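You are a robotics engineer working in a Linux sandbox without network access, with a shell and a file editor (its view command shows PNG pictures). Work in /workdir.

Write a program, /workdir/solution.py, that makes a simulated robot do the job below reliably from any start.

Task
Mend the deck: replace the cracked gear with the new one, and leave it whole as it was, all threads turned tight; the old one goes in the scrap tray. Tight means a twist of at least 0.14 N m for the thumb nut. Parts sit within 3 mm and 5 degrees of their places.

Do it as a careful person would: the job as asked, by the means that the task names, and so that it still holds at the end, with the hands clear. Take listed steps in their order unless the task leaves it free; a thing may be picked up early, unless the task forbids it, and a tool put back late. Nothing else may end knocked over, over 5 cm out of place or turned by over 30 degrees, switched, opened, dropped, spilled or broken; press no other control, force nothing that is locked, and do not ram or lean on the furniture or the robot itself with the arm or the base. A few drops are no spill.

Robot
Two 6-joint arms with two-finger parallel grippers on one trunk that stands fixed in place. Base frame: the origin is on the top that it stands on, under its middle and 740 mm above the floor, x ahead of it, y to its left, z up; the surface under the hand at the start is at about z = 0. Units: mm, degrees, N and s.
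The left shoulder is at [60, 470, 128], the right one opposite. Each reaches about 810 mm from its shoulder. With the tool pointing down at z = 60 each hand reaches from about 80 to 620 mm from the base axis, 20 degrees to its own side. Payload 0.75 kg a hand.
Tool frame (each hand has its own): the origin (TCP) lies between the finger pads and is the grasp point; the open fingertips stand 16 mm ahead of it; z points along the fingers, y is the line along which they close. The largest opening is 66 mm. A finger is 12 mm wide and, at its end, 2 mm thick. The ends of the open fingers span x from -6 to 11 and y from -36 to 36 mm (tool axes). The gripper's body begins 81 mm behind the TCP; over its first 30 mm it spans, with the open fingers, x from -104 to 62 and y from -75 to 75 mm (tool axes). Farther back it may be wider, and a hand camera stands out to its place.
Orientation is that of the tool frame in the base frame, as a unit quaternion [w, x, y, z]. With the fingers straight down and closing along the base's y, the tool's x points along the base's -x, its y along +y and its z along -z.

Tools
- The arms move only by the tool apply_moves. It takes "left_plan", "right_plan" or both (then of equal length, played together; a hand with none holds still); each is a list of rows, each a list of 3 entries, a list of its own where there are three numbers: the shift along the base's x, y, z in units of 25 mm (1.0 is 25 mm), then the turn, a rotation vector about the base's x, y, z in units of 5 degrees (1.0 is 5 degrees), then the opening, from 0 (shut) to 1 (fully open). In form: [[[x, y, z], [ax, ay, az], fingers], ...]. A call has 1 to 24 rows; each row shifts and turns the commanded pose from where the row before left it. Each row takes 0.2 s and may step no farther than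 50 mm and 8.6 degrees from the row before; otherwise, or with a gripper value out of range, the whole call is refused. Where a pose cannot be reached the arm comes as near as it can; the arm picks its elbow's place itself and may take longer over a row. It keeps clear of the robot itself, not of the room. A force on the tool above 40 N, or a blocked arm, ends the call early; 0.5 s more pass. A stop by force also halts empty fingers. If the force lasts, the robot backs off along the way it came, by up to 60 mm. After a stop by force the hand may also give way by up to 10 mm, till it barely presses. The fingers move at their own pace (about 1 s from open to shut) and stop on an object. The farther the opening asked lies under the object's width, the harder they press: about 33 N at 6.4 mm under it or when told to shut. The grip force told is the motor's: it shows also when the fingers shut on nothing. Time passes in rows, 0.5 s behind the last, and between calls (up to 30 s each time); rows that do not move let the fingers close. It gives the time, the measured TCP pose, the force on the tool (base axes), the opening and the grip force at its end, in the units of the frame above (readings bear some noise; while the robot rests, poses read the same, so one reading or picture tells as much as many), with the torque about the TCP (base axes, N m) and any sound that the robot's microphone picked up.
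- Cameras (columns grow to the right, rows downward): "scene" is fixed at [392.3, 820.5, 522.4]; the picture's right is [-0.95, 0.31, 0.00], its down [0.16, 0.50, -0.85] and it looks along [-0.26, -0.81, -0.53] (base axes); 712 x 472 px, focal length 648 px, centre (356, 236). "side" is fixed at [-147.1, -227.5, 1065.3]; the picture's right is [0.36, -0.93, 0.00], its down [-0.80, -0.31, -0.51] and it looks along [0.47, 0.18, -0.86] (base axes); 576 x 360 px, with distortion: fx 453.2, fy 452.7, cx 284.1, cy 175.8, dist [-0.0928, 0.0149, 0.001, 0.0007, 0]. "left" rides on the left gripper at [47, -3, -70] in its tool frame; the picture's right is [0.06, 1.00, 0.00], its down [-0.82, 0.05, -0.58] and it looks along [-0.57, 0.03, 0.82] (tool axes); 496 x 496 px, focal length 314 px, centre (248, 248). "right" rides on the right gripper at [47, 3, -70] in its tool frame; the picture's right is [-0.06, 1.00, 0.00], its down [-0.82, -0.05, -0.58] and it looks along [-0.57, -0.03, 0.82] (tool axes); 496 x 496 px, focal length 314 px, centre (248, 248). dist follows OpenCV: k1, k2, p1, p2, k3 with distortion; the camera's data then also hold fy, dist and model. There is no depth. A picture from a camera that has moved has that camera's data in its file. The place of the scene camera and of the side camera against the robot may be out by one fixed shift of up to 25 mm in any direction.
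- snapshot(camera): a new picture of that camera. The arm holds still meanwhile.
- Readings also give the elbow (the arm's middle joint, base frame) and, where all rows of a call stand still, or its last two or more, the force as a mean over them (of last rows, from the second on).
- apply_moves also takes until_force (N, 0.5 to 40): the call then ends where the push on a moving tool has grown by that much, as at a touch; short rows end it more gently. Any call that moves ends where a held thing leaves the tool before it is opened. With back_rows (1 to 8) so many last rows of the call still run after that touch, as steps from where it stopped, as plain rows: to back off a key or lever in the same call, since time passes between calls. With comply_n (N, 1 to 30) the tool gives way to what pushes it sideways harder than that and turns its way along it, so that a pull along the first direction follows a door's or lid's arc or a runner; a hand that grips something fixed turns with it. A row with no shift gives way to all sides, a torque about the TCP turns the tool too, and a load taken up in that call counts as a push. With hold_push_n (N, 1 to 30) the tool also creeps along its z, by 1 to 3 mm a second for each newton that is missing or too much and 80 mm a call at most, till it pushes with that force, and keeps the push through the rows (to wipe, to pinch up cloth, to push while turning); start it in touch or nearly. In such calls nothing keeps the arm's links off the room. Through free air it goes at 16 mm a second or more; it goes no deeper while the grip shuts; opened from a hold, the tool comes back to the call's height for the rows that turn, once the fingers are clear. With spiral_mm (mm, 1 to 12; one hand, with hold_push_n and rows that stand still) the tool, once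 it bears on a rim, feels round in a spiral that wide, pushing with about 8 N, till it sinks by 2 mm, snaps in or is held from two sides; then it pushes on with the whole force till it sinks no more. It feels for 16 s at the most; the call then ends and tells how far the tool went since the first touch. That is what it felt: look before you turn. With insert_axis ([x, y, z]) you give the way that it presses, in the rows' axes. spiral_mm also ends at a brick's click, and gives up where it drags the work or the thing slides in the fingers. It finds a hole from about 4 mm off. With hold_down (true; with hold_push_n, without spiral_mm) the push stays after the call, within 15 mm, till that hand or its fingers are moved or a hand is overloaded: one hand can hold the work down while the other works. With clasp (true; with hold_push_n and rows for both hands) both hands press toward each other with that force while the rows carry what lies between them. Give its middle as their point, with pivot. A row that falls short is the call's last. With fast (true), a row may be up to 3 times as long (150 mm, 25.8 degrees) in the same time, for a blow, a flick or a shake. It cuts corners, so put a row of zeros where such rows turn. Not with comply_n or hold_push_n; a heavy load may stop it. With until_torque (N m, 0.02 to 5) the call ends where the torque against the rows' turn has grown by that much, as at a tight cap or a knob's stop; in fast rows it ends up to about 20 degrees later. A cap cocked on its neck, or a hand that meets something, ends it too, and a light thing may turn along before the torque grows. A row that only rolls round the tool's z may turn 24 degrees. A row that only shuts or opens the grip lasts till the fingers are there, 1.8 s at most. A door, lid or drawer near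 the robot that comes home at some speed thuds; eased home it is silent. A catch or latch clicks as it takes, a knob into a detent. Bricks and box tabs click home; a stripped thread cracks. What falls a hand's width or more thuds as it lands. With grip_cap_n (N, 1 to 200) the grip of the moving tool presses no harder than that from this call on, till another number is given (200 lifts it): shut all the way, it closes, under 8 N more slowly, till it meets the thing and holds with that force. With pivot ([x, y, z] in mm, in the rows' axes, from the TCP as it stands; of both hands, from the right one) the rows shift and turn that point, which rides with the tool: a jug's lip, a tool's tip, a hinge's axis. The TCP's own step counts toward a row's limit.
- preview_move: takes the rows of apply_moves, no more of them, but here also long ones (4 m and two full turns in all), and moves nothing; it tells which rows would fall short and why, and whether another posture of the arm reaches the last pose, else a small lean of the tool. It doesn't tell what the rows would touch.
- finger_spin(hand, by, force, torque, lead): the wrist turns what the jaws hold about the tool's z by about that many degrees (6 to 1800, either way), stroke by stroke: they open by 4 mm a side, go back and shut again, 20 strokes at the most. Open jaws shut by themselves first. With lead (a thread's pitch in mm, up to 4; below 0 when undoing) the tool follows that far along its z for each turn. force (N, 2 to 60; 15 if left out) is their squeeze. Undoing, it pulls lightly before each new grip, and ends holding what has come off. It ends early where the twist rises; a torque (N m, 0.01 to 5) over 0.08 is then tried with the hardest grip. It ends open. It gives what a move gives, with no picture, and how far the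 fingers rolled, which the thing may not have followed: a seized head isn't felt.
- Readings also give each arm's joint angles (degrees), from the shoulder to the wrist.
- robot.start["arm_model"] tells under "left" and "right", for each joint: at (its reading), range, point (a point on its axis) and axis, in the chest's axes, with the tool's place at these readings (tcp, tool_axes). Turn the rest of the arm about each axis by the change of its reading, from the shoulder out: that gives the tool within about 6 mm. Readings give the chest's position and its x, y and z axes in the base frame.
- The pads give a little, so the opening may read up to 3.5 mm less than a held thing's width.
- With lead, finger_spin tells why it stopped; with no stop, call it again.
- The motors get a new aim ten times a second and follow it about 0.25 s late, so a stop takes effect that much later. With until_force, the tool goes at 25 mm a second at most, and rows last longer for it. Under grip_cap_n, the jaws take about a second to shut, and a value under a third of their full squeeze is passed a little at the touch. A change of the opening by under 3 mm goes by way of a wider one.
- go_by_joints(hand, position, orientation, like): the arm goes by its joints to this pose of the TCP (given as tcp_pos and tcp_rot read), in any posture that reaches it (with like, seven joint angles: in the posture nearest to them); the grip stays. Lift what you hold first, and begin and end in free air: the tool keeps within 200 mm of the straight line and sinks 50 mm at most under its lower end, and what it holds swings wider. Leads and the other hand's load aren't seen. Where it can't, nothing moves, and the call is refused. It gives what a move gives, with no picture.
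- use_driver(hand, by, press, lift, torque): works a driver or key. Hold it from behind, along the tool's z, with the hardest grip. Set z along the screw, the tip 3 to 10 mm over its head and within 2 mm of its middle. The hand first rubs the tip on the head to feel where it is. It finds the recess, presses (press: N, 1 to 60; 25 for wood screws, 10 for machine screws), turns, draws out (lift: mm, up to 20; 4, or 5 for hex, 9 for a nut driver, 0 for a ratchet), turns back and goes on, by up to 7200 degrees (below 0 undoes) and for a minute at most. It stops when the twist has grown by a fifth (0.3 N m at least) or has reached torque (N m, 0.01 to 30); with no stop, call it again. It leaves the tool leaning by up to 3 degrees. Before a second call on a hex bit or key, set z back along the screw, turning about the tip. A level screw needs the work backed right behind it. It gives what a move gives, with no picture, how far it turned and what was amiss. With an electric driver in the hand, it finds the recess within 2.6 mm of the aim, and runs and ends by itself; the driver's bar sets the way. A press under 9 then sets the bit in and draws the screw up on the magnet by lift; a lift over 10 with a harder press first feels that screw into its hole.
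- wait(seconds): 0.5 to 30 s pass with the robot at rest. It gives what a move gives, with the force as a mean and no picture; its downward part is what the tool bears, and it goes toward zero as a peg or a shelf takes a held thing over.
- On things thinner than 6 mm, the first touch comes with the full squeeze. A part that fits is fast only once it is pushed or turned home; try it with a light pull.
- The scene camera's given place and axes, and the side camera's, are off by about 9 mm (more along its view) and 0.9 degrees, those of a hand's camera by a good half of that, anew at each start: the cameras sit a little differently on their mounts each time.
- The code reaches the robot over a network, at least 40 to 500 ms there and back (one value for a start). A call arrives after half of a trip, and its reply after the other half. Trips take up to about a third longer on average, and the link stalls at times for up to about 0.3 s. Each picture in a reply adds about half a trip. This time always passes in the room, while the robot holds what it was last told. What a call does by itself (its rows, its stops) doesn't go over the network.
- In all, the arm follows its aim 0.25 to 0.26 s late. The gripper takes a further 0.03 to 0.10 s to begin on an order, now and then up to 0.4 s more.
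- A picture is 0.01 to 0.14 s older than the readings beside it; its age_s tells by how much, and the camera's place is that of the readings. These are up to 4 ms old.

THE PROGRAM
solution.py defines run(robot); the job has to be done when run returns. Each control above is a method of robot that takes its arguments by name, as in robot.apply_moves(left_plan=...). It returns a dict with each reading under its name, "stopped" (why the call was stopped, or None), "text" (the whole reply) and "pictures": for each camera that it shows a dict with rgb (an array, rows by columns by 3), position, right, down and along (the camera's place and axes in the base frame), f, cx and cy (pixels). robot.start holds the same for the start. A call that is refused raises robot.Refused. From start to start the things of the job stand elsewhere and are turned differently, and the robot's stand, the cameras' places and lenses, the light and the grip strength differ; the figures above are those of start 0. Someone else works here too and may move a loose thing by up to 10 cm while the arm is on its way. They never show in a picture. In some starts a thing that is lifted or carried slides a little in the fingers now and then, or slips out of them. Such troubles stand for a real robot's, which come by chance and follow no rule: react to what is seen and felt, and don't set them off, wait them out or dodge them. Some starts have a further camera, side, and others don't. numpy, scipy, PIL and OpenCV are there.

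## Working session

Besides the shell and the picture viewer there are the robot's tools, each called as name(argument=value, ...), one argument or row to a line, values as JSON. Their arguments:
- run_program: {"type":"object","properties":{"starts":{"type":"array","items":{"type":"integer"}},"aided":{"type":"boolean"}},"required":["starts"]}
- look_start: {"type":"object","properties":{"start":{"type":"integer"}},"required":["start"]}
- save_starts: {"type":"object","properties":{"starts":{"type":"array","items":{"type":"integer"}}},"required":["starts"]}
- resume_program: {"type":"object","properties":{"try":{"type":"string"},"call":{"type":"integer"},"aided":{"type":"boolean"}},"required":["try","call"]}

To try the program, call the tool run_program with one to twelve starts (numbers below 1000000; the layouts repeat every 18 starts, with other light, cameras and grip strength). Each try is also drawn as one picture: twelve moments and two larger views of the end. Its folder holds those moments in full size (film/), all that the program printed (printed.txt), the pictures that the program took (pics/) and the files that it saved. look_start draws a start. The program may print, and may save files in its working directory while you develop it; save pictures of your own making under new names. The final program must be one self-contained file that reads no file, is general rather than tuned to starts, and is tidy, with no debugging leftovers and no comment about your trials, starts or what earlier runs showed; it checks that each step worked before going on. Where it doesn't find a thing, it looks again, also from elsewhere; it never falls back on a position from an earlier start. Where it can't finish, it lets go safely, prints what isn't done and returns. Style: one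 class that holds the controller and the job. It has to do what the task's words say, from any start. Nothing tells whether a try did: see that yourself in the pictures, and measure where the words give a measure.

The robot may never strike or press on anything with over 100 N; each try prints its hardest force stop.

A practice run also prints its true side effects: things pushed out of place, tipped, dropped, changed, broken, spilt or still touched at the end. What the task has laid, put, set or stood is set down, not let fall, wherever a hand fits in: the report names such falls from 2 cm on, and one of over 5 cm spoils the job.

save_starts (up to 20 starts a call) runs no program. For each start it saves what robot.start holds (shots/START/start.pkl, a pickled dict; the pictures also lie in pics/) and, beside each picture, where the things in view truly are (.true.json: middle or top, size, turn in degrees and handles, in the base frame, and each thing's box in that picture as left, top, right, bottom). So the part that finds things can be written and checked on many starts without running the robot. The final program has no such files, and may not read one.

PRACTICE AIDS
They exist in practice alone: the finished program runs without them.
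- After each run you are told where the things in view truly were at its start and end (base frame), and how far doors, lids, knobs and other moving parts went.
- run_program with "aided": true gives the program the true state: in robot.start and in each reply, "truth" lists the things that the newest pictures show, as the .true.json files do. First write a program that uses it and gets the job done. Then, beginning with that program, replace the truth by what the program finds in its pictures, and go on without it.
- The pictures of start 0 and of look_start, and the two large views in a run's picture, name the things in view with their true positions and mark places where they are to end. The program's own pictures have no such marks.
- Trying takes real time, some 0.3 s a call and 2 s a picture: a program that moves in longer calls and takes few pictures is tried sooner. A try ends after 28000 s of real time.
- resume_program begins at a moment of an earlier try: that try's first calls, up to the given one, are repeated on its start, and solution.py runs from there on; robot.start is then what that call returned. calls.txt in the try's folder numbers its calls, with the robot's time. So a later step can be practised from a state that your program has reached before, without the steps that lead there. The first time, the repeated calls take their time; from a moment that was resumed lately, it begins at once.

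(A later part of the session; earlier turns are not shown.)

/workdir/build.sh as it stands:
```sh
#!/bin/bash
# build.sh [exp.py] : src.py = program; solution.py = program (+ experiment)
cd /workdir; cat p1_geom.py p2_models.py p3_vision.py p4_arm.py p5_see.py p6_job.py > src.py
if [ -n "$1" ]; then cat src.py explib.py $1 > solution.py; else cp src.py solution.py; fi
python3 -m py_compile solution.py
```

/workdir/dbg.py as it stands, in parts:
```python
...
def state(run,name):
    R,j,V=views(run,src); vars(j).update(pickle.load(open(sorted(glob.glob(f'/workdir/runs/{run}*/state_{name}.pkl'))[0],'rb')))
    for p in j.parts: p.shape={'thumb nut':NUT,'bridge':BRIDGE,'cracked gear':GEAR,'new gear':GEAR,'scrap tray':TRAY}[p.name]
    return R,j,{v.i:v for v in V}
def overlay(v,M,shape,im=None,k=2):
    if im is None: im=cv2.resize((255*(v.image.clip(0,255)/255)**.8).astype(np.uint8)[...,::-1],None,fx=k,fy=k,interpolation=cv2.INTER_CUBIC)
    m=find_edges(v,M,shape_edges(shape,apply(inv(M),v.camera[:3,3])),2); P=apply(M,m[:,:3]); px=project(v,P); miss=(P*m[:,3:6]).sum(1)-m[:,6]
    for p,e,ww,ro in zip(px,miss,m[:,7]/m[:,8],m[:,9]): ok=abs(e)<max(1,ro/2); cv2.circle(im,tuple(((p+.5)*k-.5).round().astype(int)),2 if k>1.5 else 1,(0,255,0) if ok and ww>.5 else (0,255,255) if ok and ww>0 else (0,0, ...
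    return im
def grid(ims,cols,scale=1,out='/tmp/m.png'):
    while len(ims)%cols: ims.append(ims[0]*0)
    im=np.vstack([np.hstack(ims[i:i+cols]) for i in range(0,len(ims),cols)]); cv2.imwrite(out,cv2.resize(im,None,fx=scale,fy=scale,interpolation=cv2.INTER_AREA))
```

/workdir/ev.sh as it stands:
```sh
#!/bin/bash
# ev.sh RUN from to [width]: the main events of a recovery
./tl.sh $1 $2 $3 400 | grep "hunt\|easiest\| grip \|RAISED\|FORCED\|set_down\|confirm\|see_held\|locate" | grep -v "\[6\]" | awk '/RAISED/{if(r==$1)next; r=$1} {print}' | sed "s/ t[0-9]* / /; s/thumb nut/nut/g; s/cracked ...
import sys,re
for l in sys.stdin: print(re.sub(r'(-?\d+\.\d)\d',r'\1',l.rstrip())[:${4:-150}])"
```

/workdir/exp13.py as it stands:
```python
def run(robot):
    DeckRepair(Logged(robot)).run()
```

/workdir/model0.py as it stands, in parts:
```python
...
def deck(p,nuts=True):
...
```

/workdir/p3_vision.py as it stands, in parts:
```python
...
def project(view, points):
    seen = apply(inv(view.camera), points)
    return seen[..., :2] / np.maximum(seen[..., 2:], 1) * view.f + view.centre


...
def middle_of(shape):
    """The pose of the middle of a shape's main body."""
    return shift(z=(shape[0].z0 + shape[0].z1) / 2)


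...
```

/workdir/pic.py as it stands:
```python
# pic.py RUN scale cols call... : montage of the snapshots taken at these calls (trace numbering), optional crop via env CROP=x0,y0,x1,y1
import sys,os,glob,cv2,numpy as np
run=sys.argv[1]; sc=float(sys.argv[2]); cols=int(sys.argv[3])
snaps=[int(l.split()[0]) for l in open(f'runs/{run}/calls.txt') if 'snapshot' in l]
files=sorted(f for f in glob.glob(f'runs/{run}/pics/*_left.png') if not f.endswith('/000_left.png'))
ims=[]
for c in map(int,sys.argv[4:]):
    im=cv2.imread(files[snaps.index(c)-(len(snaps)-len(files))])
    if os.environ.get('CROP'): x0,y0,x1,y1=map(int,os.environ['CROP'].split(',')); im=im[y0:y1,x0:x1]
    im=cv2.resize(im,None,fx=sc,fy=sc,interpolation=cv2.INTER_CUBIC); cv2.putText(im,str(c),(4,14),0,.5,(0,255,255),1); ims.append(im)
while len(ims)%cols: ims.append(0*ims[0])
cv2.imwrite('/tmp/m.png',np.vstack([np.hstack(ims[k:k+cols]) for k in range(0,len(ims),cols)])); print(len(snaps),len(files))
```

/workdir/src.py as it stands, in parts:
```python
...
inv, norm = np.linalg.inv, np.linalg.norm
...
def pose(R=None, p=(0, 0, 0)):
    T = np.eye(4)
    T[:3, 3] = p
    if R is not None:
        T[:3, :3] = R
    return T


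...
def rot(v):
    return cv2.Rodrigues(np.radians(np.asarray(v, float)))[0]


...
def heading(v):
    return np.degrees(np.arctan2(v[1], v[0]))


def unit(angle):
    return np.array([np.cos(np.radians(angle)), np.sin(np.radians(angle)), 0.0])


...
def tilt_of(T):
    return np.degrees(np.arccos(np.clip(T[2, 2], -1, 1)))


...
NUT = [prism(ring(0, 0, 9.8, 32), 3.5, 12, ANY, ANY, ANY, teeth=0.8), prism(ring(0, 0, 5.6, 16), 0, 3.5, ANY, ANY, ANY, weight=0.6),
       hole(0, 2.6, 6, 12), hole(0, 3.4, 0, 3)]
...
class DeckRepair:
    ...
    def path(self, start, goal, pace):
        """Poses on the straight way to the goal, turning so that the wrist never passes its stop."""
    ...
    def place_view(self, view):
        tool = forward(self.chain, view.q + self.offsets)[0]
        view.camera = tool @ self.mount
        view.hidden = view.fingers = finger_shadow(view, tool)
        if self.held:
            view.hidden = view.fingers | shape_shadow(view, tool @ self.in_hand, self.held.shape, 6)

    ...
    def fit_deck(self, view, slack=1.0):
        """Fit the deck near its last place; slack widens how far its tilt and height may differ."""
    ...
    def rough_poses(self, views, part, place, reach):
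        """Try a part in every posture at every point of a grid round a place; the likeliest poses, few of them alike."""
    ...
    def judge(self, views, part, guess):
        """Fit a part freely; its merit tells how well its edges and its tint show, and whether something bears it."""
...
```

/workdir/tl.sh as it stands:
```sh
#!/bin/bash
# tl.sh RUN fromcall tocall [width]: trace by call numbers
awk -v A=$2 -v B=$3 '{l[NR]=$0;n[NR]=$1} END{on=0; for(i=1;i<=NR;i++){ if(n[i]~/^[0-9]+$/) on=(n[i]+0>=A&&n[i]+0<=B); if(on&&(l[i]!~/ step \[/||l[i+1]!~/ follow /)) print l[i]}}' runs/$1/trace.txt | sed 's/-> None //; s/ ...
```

View /tmp/m.png

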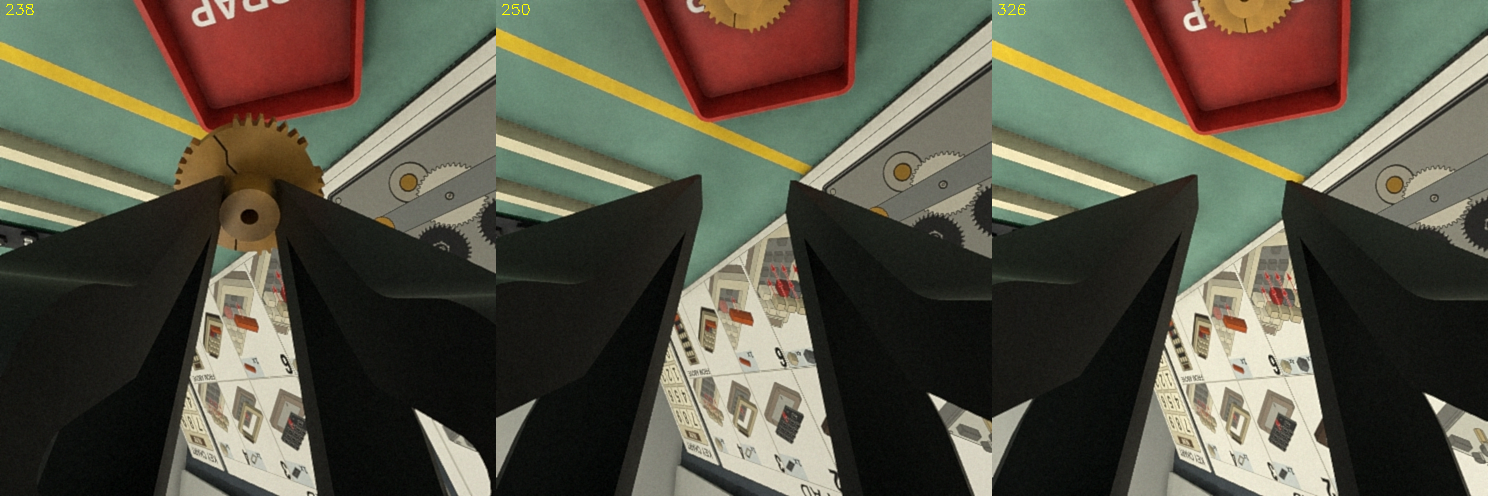

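```bash
cd /workdir && ./ev.sh 031_start47 505 806 200 | head -70
```

```text
 506 locate nut [202.1 169.5 29.3 0.0 -0.0 40.2] -> [202.1 169.6 29.7 0.0 -0.0 40.0]
 509 grip nut [202.1 169.6 29.7 0.0 -0.0 40.0] [203.6 170.9 46.2 40.0] 18.8 [ -2.4 0.0 -16.6 0.2 -0.0 0. ] F[1, -0.8, 7.2] w18.8
FORCED DROP nut
 511 insert RAISED the nut slipped out of the fingers
 526 hunt nut [202.7 173.0 58.8 ] 90 -> q0.8 n277 merit 0.8 at [200.2 165.1 35.1] tilt 180 [[194, 164, 36], 124, 180), [265, 86, 36], 133, 0)]
 530 easiest nut [2160] cost 126.7 w 18.8 at [194.1 166.9 44.4] yaw 164 lean [-0. 30. 0.]
 533 locate nut [200.2 165.1 41.1 -58.1] -> [199.7 165.7 40.8 -58.1]
 535 locate nut [199.7 165.7 40.8 -58.1] -> [199.8 166.1 41.5 -58.1]
 540 grip nut [199.8 166.1 41.5 -58.1] [193.7 167.9 44.8 163.7] 18.8 [ -2.6 0.0 -5.6 0.1 149.7 -0.5] F[1.1, 0.9, 4.2] w18.8
 544 easiest nut [72] cost 0.5 w 18.8 at [151.2 128.3 18.4 ] yaw -60 lean [ 0.7 -45. -0. ]
 546 see_held -> True [ -3.6 0.1 -6.9 0.1 147.3 -0.5]
 551 set_down [151.2 128.3 18.4 -59.6] [156. 120. 0. 0. 0. 0.]
 559 hunt nut [155.1 120.8 9.1] 90 -> q0.4 n115 merit 0.3 at [152.1 120.6 6.6 ] tilt 45 [[145, 122, 10], -152, 90), [265, 86, 36], 133, 0)]
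 567 hunt nut [153.0 116.4 2.3] 24 -> q0.5 n132 merit 0.3 at [152.0 120.8 8.5] tilt 23 [[145, 122, 10], -152, 90), [265, 86, 36], 133, 0)]
 575 hunt nut [270.2 157.5 0. ] 90 -> q0.3 n99 merit 0.1 at [255.1 123.0 44.8] tilt 59 [[145, 122, 10], -152, 90), [265, 86, 36], 133, 0)]
 598 hunt nut [ 282.7 -198.6 0. ] 90 -> q0.3 n83 merit 0.2 at [ 355.4 -145.1 18.7] tilt 81 [[145, 122, 10], -152, 90), [265, 86, 36], 133, 0)]
 607 hunt nut [ -18.4 -195.1 0. ] 90 -> q0.8 n198 merit 0.7 at [ -77.6 -207.4 10.4] tilt 90 [[145, 122, 10], -152, 90), [265, 86, 36], 133, 0)]
 616 hunt nut [ -77.7 -201.4 10.4] 24 -> q0.8 n190 merit 0.7 at [ -77.2 -209.7 11.1] tilt 90 [[145, 122, 10], -152, 90), [265, 86, 36], 133, 0)]
 634 easiest nut [900] cost 91.3 w 18.8 at [ -68.9 -206.4 23.5 ] yaw -107 lean [ 30.5 -33.9 -0. ]
 637 locate nut [ -77.2 -215.7 11.1 -90. -0.1 0.2 ]
 639 locate nut [ -77.2 -215.7 11.1 -90. -0.1 0.2 ]
 647 grip RAISED the fingers missed the nut
 655 step RAISED the arm was stopped (stopped in row 9 (left hand): the arm was blocked (arm near the robot's body))
 671 hunt nut [ -77.2 -215.7 11.1] 90 -> q0.4 n57 merit 0.3 at [ -80.1 -207.9 8.7] tilt 90 [[145, 122, 10], -152, 90), [265, 86, 36], 133, 0)]
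 680 hunt nut [ -80.1 -201.9 8.7] 24 -> q0.8 n188 merit 0.7 at [ -79.2 -209.4 11.6] tilt 90 [[145, 122, 10], -152, 90), [265, 86, 36], 133, 0)]
 699 easiest nut [900] cost 65.8 w 18.8 at [ -71.6 -206.6 24.5 ] yaw -115 lean [ 25.8 -35.3 0. ]
 702 locate nut [ -79.2 -215.4 11.6 -89.8 5.7 6.1]
 704 locate nut [ -79.2 -215.4 11.6 -89.8 5.7 6.1]
 717 grip RAISED the fingers missed the nut
 725 step RAISED the arm was stopped (stopped in row 8 (left hand): the arm was blocked (arm near the robot's body))
 741 hunt nut [ -79.2 -215.4 11.6] 90 -> q0.4 n57 merit 0.3 at [ -80.9 -207.9 8.6] tilt 90 [[145, 122, 10], -152, 90), [265, 86, 36], 133, 0)]
 750 hunt nut [ -80.9 -201.9 8.6] 24 -> q0.2 n67 merit 0.1 at [ -80.8 -209.1 8.7] tilt 90 [[145, 122, 10], -152, 90), [265, 86, 36], 133, 0)]
 759 hunt nut [270.3 157.1 0. ] 90 -> q0.0 n0 merit -0.3 at [180.3 67.1 4.2] tilt 0 [[145, 122, 10], -152, 90), [265, 86, 36], 133, 0)]
 781 hunt nut [ 132.7 -201.3 0. ] 90 -> q0.2 n52 merit 0.0 at [ 142.8 -207.8 8.4] tilt 90 [[145, 122, 10], -152, 90), [265, 86, 36], 133, 0)]
 789 hunt nut [ 38.6 -201.4 0. ] 90 -> q0.4 n105 merit 0.2 at [ 40.3 -207.6 8.2] tilt 90 [[145, 122, 10], -152, 90), [265, 86, 36], 133, 0)]
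 797 hunt nut [ 360.4 -129.2 0.8] 90 -> q0.3 n97 merit 0.2 at [ 371.4 -124.9 17.1] tilt 79 [[145, 122, 10], -152, 90), [265, 86, 36], 133, 0)]
 805 hunt nut [ 367.4 -129.2 16.0] 24 -> q0.3 n124 merit 0.2 at [ 365.6 -132.1 24.6] tilt 169 [[145, 122, 10], -152, 90), [265, 86, 36], 133, 0)]
 805 pick_up RAISED the nut wasn't found
```

```bash
cd /workdir && cat runs/031_start45/printed.txt | cut -c1-150; ./ev.sh 031_start45 420 1020 200 | grep -v "locate\|see_held" | head -80
```

```text
Trouble: the thumb nut slipped out of the fingers.
Trouble: the bridge slipped out of the fingers.
Trouble: the bridge wasn't found.
Trouble: the thumb nut slipped out of the fingers.
Trouble: the thumb nut slipped out of the fingers.
Trouble: the fingers missed the thumb nut.
Trouble: the fingers missed the thumb nut.
Trouble: the fingers missed the thumb nut.
Trouble: the thumb nut doesn't sit in its place.
Not done: screwing the first nut on, screwing the second nut on.
 422 grip nut [266.4 115.9 3.1 -26.0 -36.8 -14.1] [260.4 121.4 17.1 -42.7 ] 18.8 [ -2.1 -0.0 -14. -0.1 -14.6 -0.0] F[0.1, -0.1, 5.5] w18.9
 423 easiest nut [72] cost 0.5 w 18.8 at [167.2 183.4 16.3 ] yaw -55 lean [-0.1 14.6 0. ]
FORCED DROP nut
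 439 hunt nut [257.6 124.6 28.1] 90 -> q0.8 n277 merit 0.8 at [304.6 110.1 5.5] tilt 180 [[301, 111, 6], 109, 180), [217, -36, 36], 142, 0)]
 440 easiest nut [2160] cost 122.8 w 18.8 at [308.7 105.2 14.8] yaw -51 lean [-0. 30. -0.]
 453 grip nut [ 303.5 111.1 11.6 -119.8] [307.6 106.2 14.9 -50.7] 18.8 [ -5.5 -0.0 -5.3 -0.0 150.6 0.2 ] F[2.6, -3.6, 2.6] w18.9
 455 easiest nut [72] cost 0.0 w 18.8 at [161.4 194.8 20.4] yaw -70 lean [ -0.2 -45. -0. ]
 463 set_down [161.4 194.8 20.4 -69.7] [164. 188. 0. 0. 0. 0.]
 471 hunt nut [165.0 187.3 10.2] 90 -> q0.5 n140 merit 0.4 at [168.4 192.0 7.7] tilt 45 [[163, 193, 10], 22, 90), [217, -36, 36], 142, 0)]
 479 hunt nut [172.2 190.1 3.5] 24 -> q0.4 n126 merit 0.3 at [168.0 191.1 10.6] tilt 45 [[163, 193, 10], 22, 90), [217, -36, 36], 142, 0)]
 487 hunt nut [202.2 32.3 0. ] 90 -> q0.3 n114 merit 0.1 at [217.5 -34.4 47.2] tilt 145 [[163, 193, 10], 22, 90), [217, -36, 36], 142, 0)]
 509 hunt nut [ 315.4 -146.5 0. ] 90 -> q0.1 n46 merit 0.0 at [ 226.6 -158.9 8.9] tilt 90 [[163, 193, 10], 22, 90), [217, -36, 36], 142, 0)]
 517 hunt nut [ 111.4 -146.5 0. ] 90 -> q0.3 n73 merit 0.1 at [ 63.8 -158.1 8.5] tilt 90 [[163, 193, 10], 22, 90), [217, -36, 36], 142, 0)]
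 525 hunt nut [ 201.4 -146.5 0. ] 90 -> q0.3 n69 merit 0.0 at [ 146.9 -157.4 8.0] tilt 64 [[163, 193, 10], 22, 90), [217, -36, 36], 142, 0)]
 533 hunt nut [ 384.7 -150.9 0. ] 90 -> q0.2 n72 merit 0.1 at [ 465.2 -156.7 8.6] tilt 90 [[163, 193, 10], 22, 90), [217, -36, 36], 142, 0)]
 541 hunt nut [ 18.7 -150.9 0. ] 90 -> q0.3 n83 merit 0.0 at [ -34.7 -162.0 6.9] tilt 90 [[163, 193, 10], 22, 90), [217, -36, 36], 142, 0)]
 549 hunt nut [415.9 -47.5 0.1] 90 -> q0.4 n103 merit 0.3 at [419.3 -33.5 14.7] tilt 75 [[163, 193, 10], 22, 90), [217, -36, 36], 142, 0)]
 557 hunt nut [415.7 -38.0 13.2] 24 -> q0.4 n102 merit 0.2 at [419.4 -33.5 13.6] tilt 77 [[163, 193, 10], 22, 90), [217, -36, 36], 142, 0)]
 564 easiest nut [1260] cost 6.6 w 18.8 at [164.2 192.1 20.4] yaw -15 lean [ -0. -30. -0.]
 577 grip nut [168.6 189.1 6.3 -11.9 -43.4 -0.0] [160.7 191.2 20.4 -15.3] 18.8 [ -0.4 0.0 -16.2 0.1 -14.9 0.0] F[-0.6, 0.5, 4.1] w18.0
 578 step RAISED the nut slipped out of the fingers
 593 hunt nut [161.0 190.5 20.6] 90 -> q0.4 n125 merit 0.3 at [168.9 193.1 7.4] tilt 45 [[165, 192, 10], -15, 90), [217, -36, 36], 142, 0)]
 601 hunt nut [168.2 197.3 3.2] 24 -> q0.5 n161 merit 0.4 at [168.7 192.5 7.5] tilt 180 [[165, 192, 10], -15, 90), [217, -36, 36], 142, 0)]
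 609 hunt nut [202.6 32.3 0. ] 90 -> q0.3 n96 merit 0.1 at [195.8 -5.4 45.0] tilt 100 [[165, 192, 10], -15, 90), [217, -36, 36], 142, 0)]
 633 hunt nut [ 107.7 -146.1 0. ] 90 -> q0.3 n75 merit 0.2 at [ 95.5 -161.5 9.7] tilt 90 [[165, 192, 10], -15, 90), [217, -36, 36], 142, 0)]
 641 hunt nut [ 309.7 -146.1 0. ] 90 -> q0.3 n96 merit 0.1 at [ 398.9 -158.5 7.4] tilt 90 [[165, 192, 10], -15, 90), [217, -36, 36], 142, 0)]
 649 hunt nut [ 189.7 -146.1 0. ] 90 -> q0.2 n75 merit -0.0 at [ 212.9 -162.5 6.9] tilt 90 [[165, 192, 10], -15, 90), [217, -36, 36], 142, 0)]
 657 hunt nut [ 388.9 -150.8 0. ] 90 -> q0.2 n72 merit 0.1 at [ 476.5 -156.6 9.2] tilt 90 [[165, 192, 10], -15, 90), [217, -36, 36], 142, 0)]
 665 hunt nut [ 24.9 -150.8 0. ] 90 -> q0.3 n85 merit 0.2 at [ -33. -161.5 9.3 ] tilt 90 [[165, 192, 10], -15, 90), [217, -36, 36], 142, 0)]
 673 hunt nut [415.9 -47.5 0.1] 90 -> q0.4 n103 merit 0.2 at [420.0 -32.5 15.5] tilt 98 [[165, 192, 10], -15, 90), [217, -36, 36], 142, 0)]
 681 hunt nut [422.5 -27.1 16.3] 24 -> q0.4 n103 merit 0.2 at [421.0 -34.4 17.4] tilt 78 [[165, 192, 10], -15, 90), [217, -36, 36], 142, 0)]
 686 easiest nut [2160] cost 121.5 w 18.8 at [174.2 191.4 15.5] yaw -11 lean [ 0. 30. 0.]
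 695 grip RAISED the fingers missed the nut
 710 hunt nut [168.7 192.5 13.5] 90 -> q0.5 n166 merit 0.4 at [168.3 187.7 7.4] tilt 180 [[165, 188, 10], -11, 90), [217, -36, 36], 142, 0)]
 718 hunt nut [168.3 187.7 13.4] 24 -> q0.5 n130 merit 0.4 at [168.2 186.3 8.4] tilt 45 [[165, 188, 10], -11, 90), [217, -36, 36], 142, 0)]
 726 hunt nut [202.4 32.3 0. ] 90 -> q0.4 n136 merit 0.1 at [218.4 -36.0 45.1] tilt 149 [[165, 188, 10], -11, 90), [217, -36, 36], 142, 0)]
 749 hunt nut [ 310.7 -147.0 0. ] 90 -> q0.3 n86 merit 0.2 at [ 341.5 -161.2 9.0] tilt 90 [[165, 188, 10], -11, 90), [217, -36, 36], 142, 0)]
 757 hunt nut [ 108.7 -147.0 0. ] 90 -> q0.4 n105 merit 0.2 at [ 27.1 -159.3 8.0] tilt 90 [[165, 188, 10], -11, 90), [217, -36, 36], 142, 0)]
 765 hunt nut [ 194.7 -147.0 0. ] 90 -> q0.3 n87 merit 0.1 at [ 224.5 -161.0 7.1 ] tilt 90 [[165, 188, 10], -11, 90), [217, -36, 36], 142, 0)]
 773 hunt nut [ 28.5 -150.8 0. ] 90 -> q0.4 n106 merit 0.3 at [ -33.1 -161.5 9.9] tilt 90 [[165, 188, 10], -11, 90), [217, -36, 36], 142, 0)]
 782 hunt nut [ -33.3 -167.5 9.9] 24 -> q0.6 n152 merit 0.5 at [ -33.5 -162.2 11.3] tilt 90 [[165, 188, 10], -11, 90), [217, -36, 36], 142, 0)]
 799 easiest nut [900] cost 93.5 w 18.8 at [ -26.1 -162.8 24.0] yaw -93 lean [ 31.1 -10.1 -0. ]
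 813 grip RAISED the fingers missed the nut
 829 hunt nut [ -33.5 -168.2 11.3] 90 -> q0.8 n147 merit 0.4 at [ 35.6 -156.5 21.6] tilt 90 [[165, 188, 10], -11, 90), [217, -36, 36], 142, 0)]
 837 hunt nut [ 35.5 -162.5 21.6] 24 -> q0.2 n61 merit 0.0 at [ 48.2 -160.7 7.9] tilt 90 [[165, 188, 10], -11, 90), [217, -36, 36], 142, 0)]
 845 hunt nut [202.4 32.2 0. ] 90 -> q0.3 n96 merit 0.1 at [196.5 -4.1 44.9] tilt 104 [[165, 188, 10], -11, 90), [217, -36, 36], 142, 0)]
 867 hunt nut [167.9 187.6 0. ] 90 -> q0.5 n166 merit 0.4 at [168.2 187.3 7.0] tilt 180 [[165, 188, 10], -11, 90), [217, -36, 36], 142, 0)]
 875 hunt nut [168.2 187.3 13.0] 24 -> q0.5 n134 merit 0.3 at [167.1 186.6 6.0] tilt 45 [[165, 188, 10], -11, 90), [217, -36, 36], 142, 0)]
 883 hunt nut [ 112.7 -146.7 0. ] 90 -> q0.3 n95 merit 0.2 at [ 26.4 -158.9 9.1] tilt 90 [[165, 188, 10], -11, 90), [217, -36, 36], 142, 0)]
 891 hunt nut [ 26.1 -152.9 9.1] 24 -> q0.2 n63 merit 0.0 at [ 44.2 -160.6 8.3] tilt 90 [[165, 188, 10], -11, 90), [217, -36, 36], 142, 0)]
 899 hunt nut [ 312.7 -146.7 0. ] 90 -> q0.1 n44 merit -0.0 at [ 310.5 -157.9 7.9] tilt 90 [[165, 188, 10], -11, 90), [217, -36, 36], 142, 0)]
 907 hunt nut [ 24.9 -149.6 0. ] 90 -> q0.3 n82 merit 0.1 at [ 47.9 -162.3 7.0] tilt 90 [[165, 188, 10], -11, 90), [217, -36, 36], 142, 0)]
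 915 hunt nut [ 192.7 -146.7 0. ] 90 -> q0.2 n65 merit 0.0 at [ 118.1 -162.2 7.3] tilt 90 [[165, 188, 10], -11, 90), [217, -36, 36], 142, 0)]
 923 hunt nut [ 386.9 -151.6 0. ] 90 -> q0.2 n65 merit 0.0 at [ 408.5 -156.9 8.0] tilt 90 [[165, 188, 10], -11, 90), [217, -36, 36], 142, 0)]
 931 hunt nut [415.9 -47.5 0.1] 90 -> q0.3 n102 merit 0.2 at [417.1 -35.9 16.3] tilt 111 [[165, 188, 10], -11, 90), [217, -36, 36], 142, 0)]
 939 easiest nut [1260] cost 7.0 w 18.8 at [174.4 185.8 13.8] yaw -6 lean [-0. 30. 0.]
 948 grip RAISED the fingers missed the nut
 963 hunt nut [162.9 187.0 1.8] 90 -> q0.7 n184 merit 0.6 at [169.4 182.9 9.4] tilt 90 [[166, 186, 10], -5, 90), [217, -36, 36], 142, 0)]
 966 easiest nut [900] cost 28.8 w 18.8 at [170.1 190.7 16.0] yaw 85 lean [-0. 30. 0.]
 979 grip nut [168.7 175.6 9.5 -89.9 4.7 -5.3] [170.3 189.4 16.1 83.5] 18.8 [ -8.4 0.0 -11.7 0.2 59.9 -0.1] F[0.6, -1.1, 2.6] w18.9
 981 easiest nut [72] cost 0.0 w 18.8 at [249.8 147.7 17.7 ] yaw -60 lean [ 0.2 -45. -0. ]
 988 set_down [249.8 147.7 17.7 -59.5 ] [252. 144. 0. 0. 0. 0.]
 988 easiest nut [2160] cost 0.0 w 18.8 at [252.8 141.9 15.6] yaw -59 lean [0. 0. 0.]
 990 confirm nut -> True
 990 easiest nut [2160] cost 0.0 w 18.8 at [254.5 143.5 15.6] yaw -60 lean [ 0. 0. -0.]
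1000 grip nut [252.6 145.0 -1.7 -0.0 -0.0 -1.0] [253.6 143.2 14.7 -61.0] 18.8 [ -3.5 0.0 -16.7 0.0 0.0 -0. ] F[-2.1, -0.2, 6.7] w18.9
```

```bash
cd /workdir && cat dbg.py dropdbg.py; grep snapshot runs/031_start47/calls.txt | awk '$1>=551 && $1<=568 {print $1}' | tr '\n' ' '; grep snapshot runs/031_start45/calls.txt | awk '$1>=463 && $1<=480 {print $1}' | tr '\n' ' '; CROP=148,60,348,260 python3 pic.py 031_start47 1.8 4 553 555 557 559 561 563 565 567; cp /tmp/m.png /tmp/a.png;  CROP=148,60,348,260 python3 pic.py 031_start45 1.8 4 465 467 469 471; python3 -c "
import cv2,numpy as np
cv2.imwrite('/tmp/m.png',np.vstack([cv2.imread('/tmp/a.png'),cv2.imread('/tmp/m.png')]))"
```

```text
import src,pickle,glob,re; from src import *; from replay import *
def state(run,name):
    R,j,V=views(run,src); vars(j).update(pickle.load(open(sorted(glob.glob(f'/workdir/runs/{run}*/state_{name}.pkl'))[0],'rb')))
    for p in j.parts: p.shape={'thumb nut':NUT,'bridge':BRIDGE,'cracked gear':GEAR,'new gear':GEAR,'scrap tray':TRAY}[p.name]
    return R,j,{v.i:v for v in V}
def overlay(v,M,shape,im=None,k=2):
    if im is None: im=cv2.resize((255*(v.image.clip(0,255)/255)**.8).astype(np.uint8)[...,::-1],None,fx=k,fy=k,interpolation=cv2.INTER_CUBIC)
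    m=find_edges(v,M,shape_edges(shape,apply(inv(M),v.camera[:3,3])),2); P=apply(M,m[:,:3]); px=project(v,P); miss=(P*m[:,3:6]).sum(1)-m[:,6]
    for p,e,ww,ro in zip(px,miss,m[:,7]/m[:,8],m[:,9]): ok=abs(e)<max(1,ro/2); cv2.circle(im,tuple(((p+.5)*k-.5).round().astype(int)),2 if k>1.5 else 1,(0,255,0) if ok and ww>.5 else (0,255,255) if ok and ww>0 else (0,0,255),-1)
    return im
def grid(ims,cols,scale=1,out='/tmp/m.png'):
    while len(ims)%cols: ims.append(ims[0]*0)
    im=np.vstack([np.hstack(ims[i:i+cols]) for i in range(0,len(ims),cols)]); cv2.imwrite(out,cv2.resize(im,None,fx=scale,fy=scale,interpolation=cv2.INTER_AREA))
from dbg import *
S=pickle.load(open('/workdir/drops.pkl','rb'))
class NoRobot: start=None
def setup(s):
    j=DeckRepair(NoRobot); new={p.name:p for p in j.parts}; vars(j).update(s['state']); j.held=None
    for p in j.parts:
        for k,v in vars(new[p.name]).items():
            if k in ('shape','tint','grip_z','width','holds','tilts') or k not in vars(p): setattr(p,k,v)
    V={}
    for i,d in s['views'].items():
        v=make_view(dict(rgb=d['rgb'],f=d['f'],cx=d['centre'][0]+.5,cy=d['centre'][1]+.5)); v.q=d['q']; v.opening=d['opening']; j.place_view(v); V[i]=v
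    return j,j.parts[s['part']],[V[i] for i in s['high']],[V[i] for i in s['close']]
def crop(v,c,half=60,size=200,im=None,k=1):
    p=project(v,np.array(c,float)); z=v.f/apply(inv(v.camera),c)[2]*half
    if im is None: im=v.image[...,::-1].clip(0,255).astype(np.uint8)
    p=(p+.5)*k-.5; z*=k; M=np.array([[size/2/z,0,size/2-p[0]*size/2/z],[0,size/2/z,size/2-p[1]*size/2/z]])
    return cv2.warpAffine(im,M,(size,size),flags=cv2.INTER_CUBIC)
def others(j,s):
    """earlier dropped parts at their true places"""
    for p in j.parts[:4]: p.pose=None
    if s['part']==4: j.new_gear.pose=None
    for o in S:
        if o['name'][:2]==s['name'][:2] and o['part']<s['part'] and o['truth']:
            p=j.parts[o['part']]; t=o['truth']; p.pose=standing(np.array(t['centre'])-[0,0,max(x.z1 for x in p.shape)/2]+offset(j,s),t['yaw'])
def offset(j,s):
    return np.r_[apply(j.deck,[0,14,0])[:2]-np.array(s['deck'][:2]),0]
553 555 557 559 561 563 565 567 465 467 469 471 473 475 477 479 219 219
329 329
```

View /tmp/m.png

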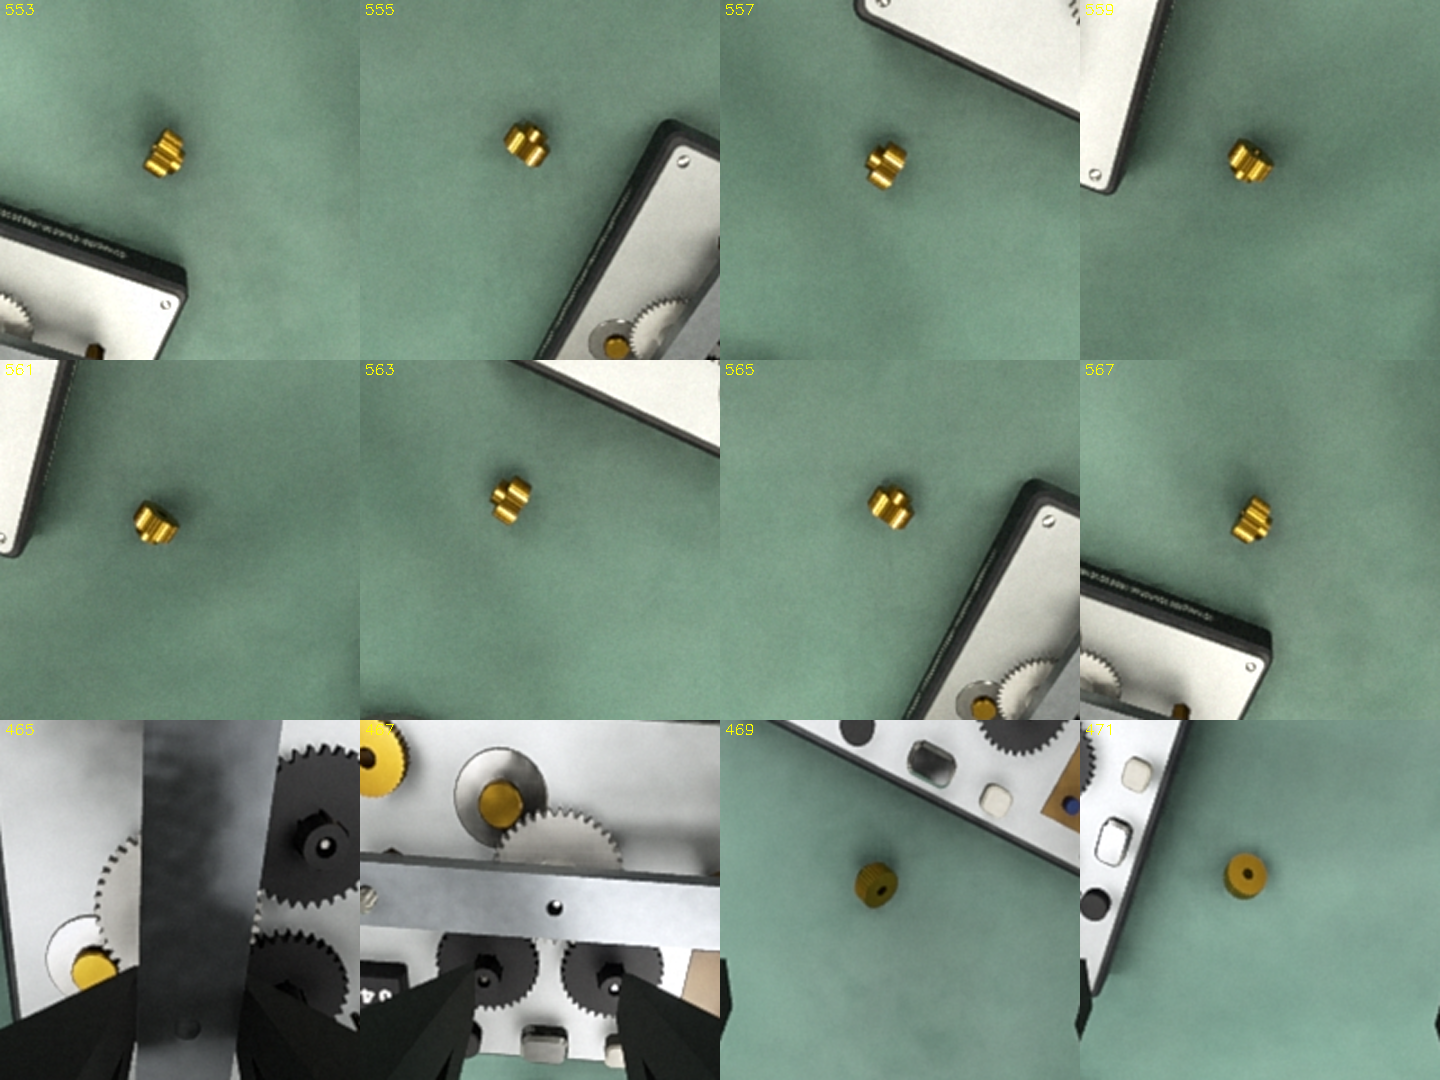

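```bash
cd /workdir && sed -i "s|files=sorted(f for f in glob.glob(f'runs/{run}/pics/\*_left.png') if not f.endswith('/000_left.png'))|files=sorted((f for f in glob.glob(f'runs/{run}/pics/*_left.png') if not f.endswith('/000_left.png')),key=lambda f:int(os.path.basename(f).split('_')[0]))|" pic.py && ls -d runs/02[89]* runs/03* && cat > an68.py <<'E'
import glob,os,cv2,numpy as np
ims=[]
for r in sorted(glob.glob('runs/02[89]*')+glob.glob('runs/03[01]*')):
    c=next(int(l.split()[0]) for l in open(r+'/trace.txt') if ' stroke ' in l)
    snaps=[int(l.split()[0]) for l in open(r+'/calls.txt') if 'snapshot' in l]
    files=sorted((f for f in glob.glob(r+'/pics/*_left.png') if not f.endswith('/000_left.png')),key=lambda f:int(os.path.basename(f).split('_')[0]))
    k=max(i for i,s in enumerate(snaps) if s<c)
    im=cv2.imread(files[k])[130:290,168:328]; cv2.putText(im,r.split('start')[1],(4,14),0,.5,(0,0,255),1); ims.append(im)
while len(ims)%8: ims.append(0*ims[0])
cv2.imwrite('/tmp/m.png',np.vstack([np.hstack(ims[k:k+8]) for k in range(0,len(ims),8)]))
E
python3 an68.py
```

```text
runs/028_start18
runs/028_start35
runs/029_start19
runs/029_start20
runs/029_start21
runs/029_start22
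runs/029_start23
runs/029_start24
runs/029_start33
runs/029_start36
runs/030_start37
runs/030_start38
runs/030_start39
runs/030_start42
runs/030_start43
runs/030_start51
runs/030_start54
runs/030_start60
runs/031_start44
runs/031_start45
runs/031_start46
runs/031_start47
runs/031_start49
runs/031_start52
```

View /tmp/m.png

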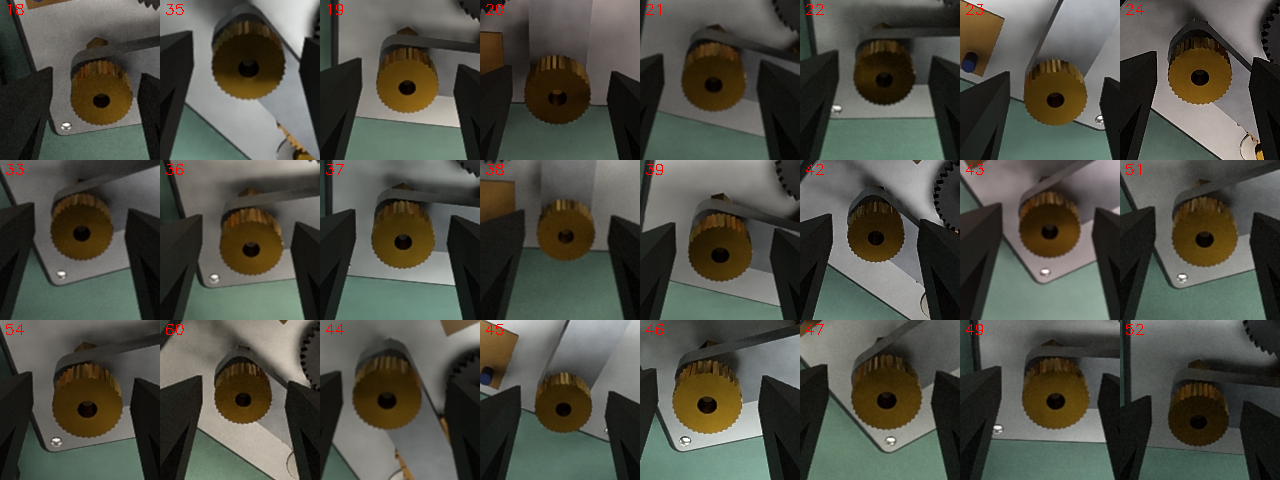

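```bash
cd /workdir && ./build.sh exp13.py && cat replay.py && cat > an69.py <<'E'
from dbg import *
import time
np.set_printoptions(precision=1,suppress=True)
R,j,V=state('031_start47','t07'); j.held=None
p=j.nuts[0]; p.pose=None
for calls,place,reach in (((553,555,557,559),[155.1,120.8,9],90),((561,563,565,567),[153,116.4,2.3],24)):
    views=[]
    for c in calls:
        v=V[c] if c in V else V[c-1]; j.place_view(v); d=j.fit_deck(v,3)
        if d.quality>.6 and d.count>60: v.camera=j.deck@inv(d.pose)@v.camera
        views.append(v)
    G=j.rough_poses(views,p,np.array(place),reach); ims=[]
    for g in G[:8]:
        f=j.judge(views,p,g); m=middle_of(NUT)
        print((g@m)[:3,3],'tilt %.0f way %.0f'%(tilt_of(g),heading(g[:3,2])),'->',(f.pose@m)[:3,3],'tilt %.0f way %.0f q %.2f merit %.2f'%(tilt_of(f.pose),heading(f.pose[:3,2]),f.quality,f.merit))
    print()
E
python3 an69.py
```

```text
"""replays a logged run: robot whose calls return the logged replies in order"""
from devlib import *
class Replay:
    def __init__(s,run):
        s.log=load(run); s.start=s.log[0][2]; s.i=0
    def __getattr__(s,n):
        def g(**kw):
            s.i+=1
            while s.log[s.i][0]=='note': s.i+=1
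            assert s.log[s.i][0]==n,(s.i,n,s.log[s.i][0]); return s.log[s.i][2]
        return g
def views(run,src,side='left'):
    """a controller and all hand views in a run, with log index"""
    R=Replay(run); j=src.DeckRepair(R); j.use(side); out=[]
    for i,(n,kw,r) in enumerate(R.log):
        if n=='snapshot' and kw['camera']==side:
            R.i=i-1; v=j.look(); v.i=i; out.append(v)
        elif side+'_tcp_pos' in r: j.reading=r; j.q=j.read_joints()
    return R,j,out
[151.1 122.8   9. ] tilt 15 way -30 -> [151.1 123.    7.2] tilt 21 way -40 q 0.40 merit 0.15
[151.1 122.8   3. ] tilt 165 way 90 -> [152.3 122.8   3.1] tilt 163 way 74 q 0.50 merit 0.11
[151.1 122.8  12. ] tilt 30 way 180 -> [150.8 124.   10.4] tilt 45 way -155 q 0.42 merit 0.32
[151.1 120.8  12. ] tilt 30 way 90 -> [152.4 120.9  10.1] tilt 45 way 105 q 0.47 merit 0.38
[151.1 124.8   9. ] tilt 45 way -90 -> [150.8 124.9   9.3] tilt 45 way -89 q 0.40 merit 0.29
[151.1 122.8   6. ] tilt 135 way 58 -> [151.  122.1   4.7] tilt 136 way 57 q 0.42 merit -0.07
[151.1 120.8   9. ] tilt 150 way -120 -> [152.3 120.6   9.3] tilt 155 way -112 q 0.52 merit 0.29
[151.1 122.8   9. ] tilt 135 way -175 -> [151.7 121.5   9.7] tilt 135 way -160 q 0.44 merit 0.23

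[153.  124.4   6. ] tilt 15 way -90 -> [153.2 124.5   4.2] tilt 28 way -100 q 0.49 merit -0.19
[149.  122.4   9. ] tilt 165 way 90 -> [148.7 123.1   9. ] tilt 160 way 123 q 0.37 merit 0.11
[153.  124.4   6. ] tilt 30 way 180 -> [152.6 124.    4.7] tilt 45 way -173 q 0.39 merit -0.03
[151.  122.4  12. ] tilt 30 way -0 -> [151.2 123.   11.2] tilt 45 way -14 q 0.42 merit 0.30
[151.  122.4   6. ] tilt 30 way 90 -> [151.2 122.2   5.8] tilt 45 way 101 q 0.47 merit 0.15
[151.  122.4   9. ] tilt 120 way -159 -> [150.7 122.7   8. ] tilt 116 way -165 q 0.42 merit 0.12
[153.  124.4   9. ] tilt 150 way 180 -> [152.5 125.4   9.8] tilt 146 way 177 q 0.44 merit 0.19
[151.  122.4   9. ] tilt 135 way 58 -> [151.3 123.    9.2] tilt 132 way 55 q 0.41 merit 0.20
```

```bash
cd /workdir && cat > an70.py <<'E'
from dbg import *
import time
np.set_printoptions(precision=1,suppress=True)
ims=[]
for run,st,sets in (('031_start47','t07',(((553,555,557,559),[151.1,122.8,9.8]),((561,563,565,567),[151.1,122.8,9.8]))),('031_start45','t04',(((465,467,469,471),[168.4,192,9.8]),((704,706,708,710),[168.3,187.7,9.8])))):
  R,j,V=state(run,st); j.held=None
  p=j.nuts[0]; p.pose=None; m=middle_of(NUT)
  for calls,place in sets:
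    views=[]
    for c in calls:
        v=V[c]; j.place_view(v); d=j.fit_deck(v,3)
        if d.quality>.6 and d.count>60: v.camera=j.deck@inv(d.pose)@v.camera
        views.append(v)
    F=sorted((j.judge(views,p,pose(rot(90*unit(w)),place)@inv(m)) for w in range(0,360,20)),key=lambda f:-f.merit)
    for f in F[:3]: print((f.pose@m)[:3,3],'tilt %.0f way %.0f q %.2f merit %.2f'%(tilt_of(f.pose),heading(f.pose[:3,2]),f.quality,f.merit))
    print()
    for v in views:
        c=project(v,np.array(place)).astype(int); im=overlay(v,F[0].pose,NUT,k=6); ims.append(im[c[1]*6-140:c[1]*6+140,c[0]*6-140:c[0]*6+140])
grid(ims,4)
E
python3 an70.py
```

```text
[151.7 122.2   9.6] tilt 90 way -57 q 0.72 merit 0.68
[151.7 121.9  10. ] tilt 90 way -68 q 0.65 merit 0.61
[151.4 122.4  10.3] tilt 90 way 106 q 0.56 merit 0.51

[151.7 122.5   9.2] tilt 90 way -59 q 0.71 merit 0.67
[151.4 123.    8.5] tilt 90 way 116 q 0.70 merit 0.61
[151.8 122.    9.6] tilt 90 way -68 q 0.64 merit 0.60

[168.  192.9   9.5] tilt 90 way -68 q 0.83 merit 0.78
[168.  192.8   9.8] tilt 90 way 112 q 0.69 merit 0.61
[168.2 192.6  10.2] tilt 90 way -64 q 0.66 merit 0.61

[168.5 187.1   9.2] tilt 90 way -102 q 0.88 merit 0.85
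[168.5 187.    9.2] tilt 90 way -101 q 0.88 merit 0.85
[168.5 186.7   9.4] tilt 90 way 78 q 0.76 merit 0.69
```

View /tmp/m.png

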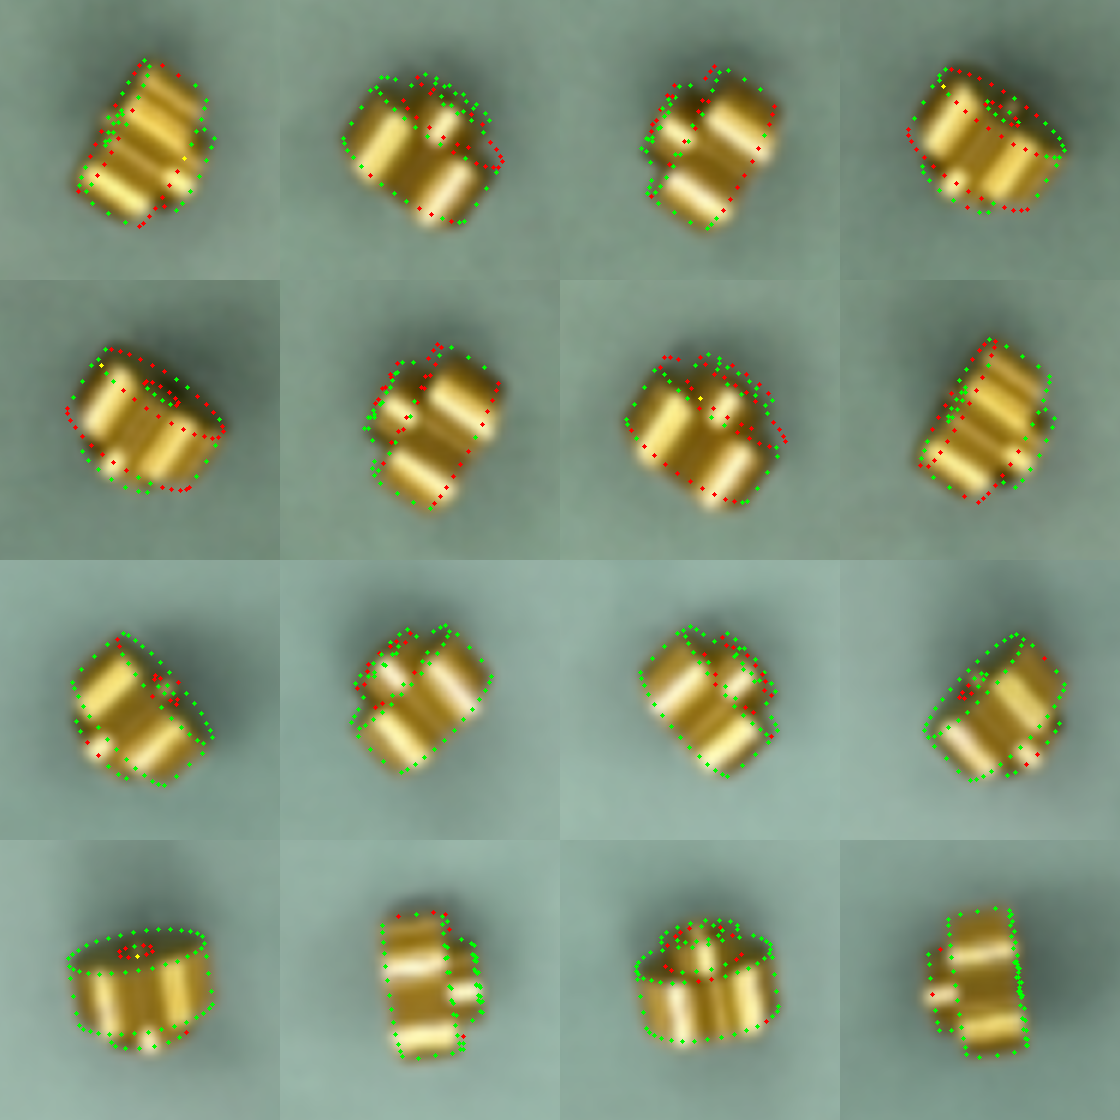

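```bash
cd /workdir && python3 pic.py 031_start47 0.6 4 601 603 605 607 610 612 614 616
```

```text
Traceback (most recent call last):
  File "/workdir/pic.py", line 8, in <module>
    im=cv2.imread(files[snaps.index(c)-(len(snaps)-len(files))])
                        ~~~~~~~~~~~^^^
ValueError: 601 is not in list
```

View /tmp/m.png

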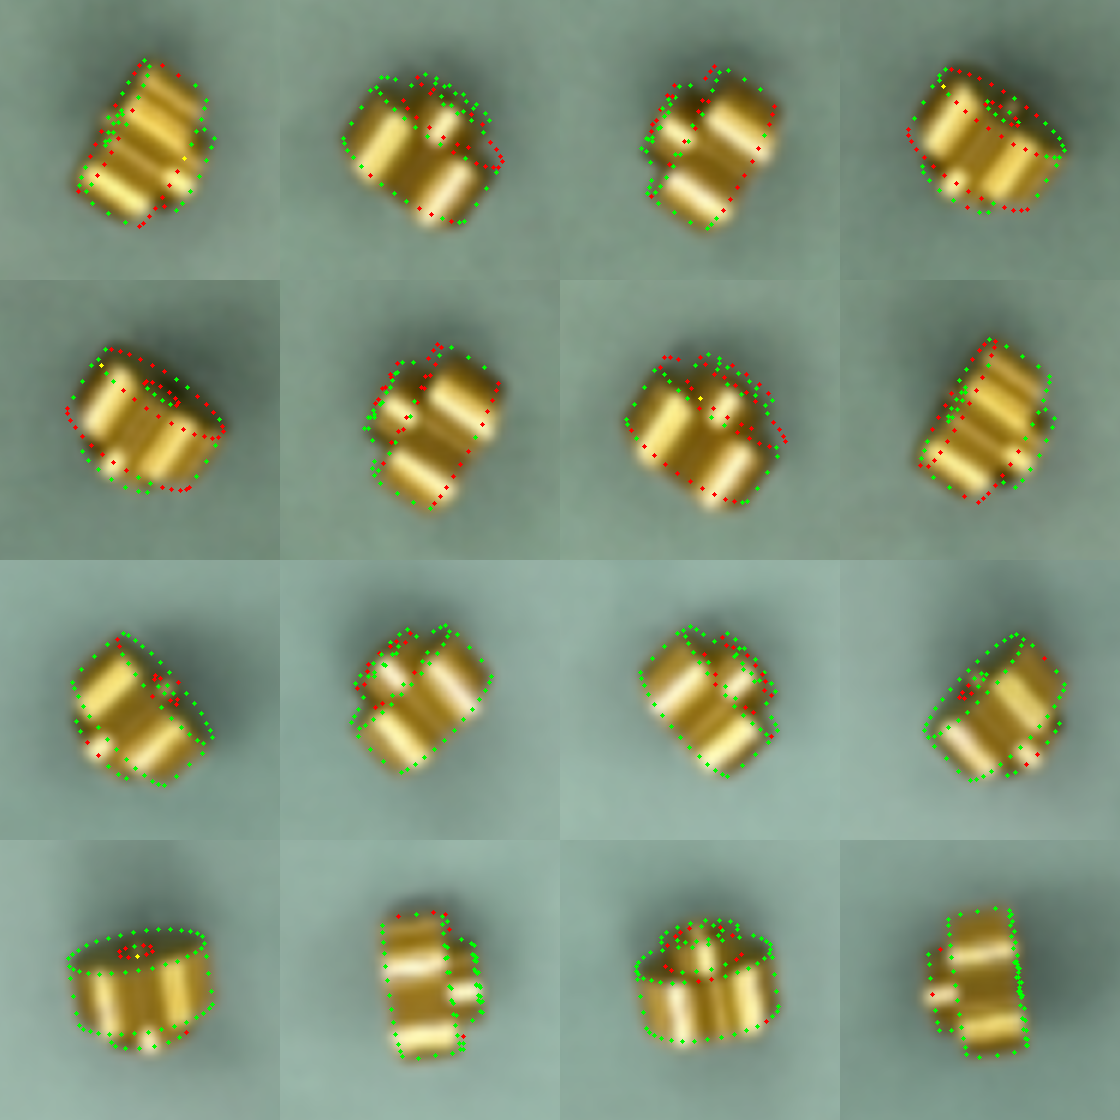

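```bash
cd /workdir && python3 pic.py 031_start47 0.6 4 $(grep snapshot runs/031_start47/calls.txt | awk '$1>=599 && $1<=616 {print $1}')
```

```text
219 219
```

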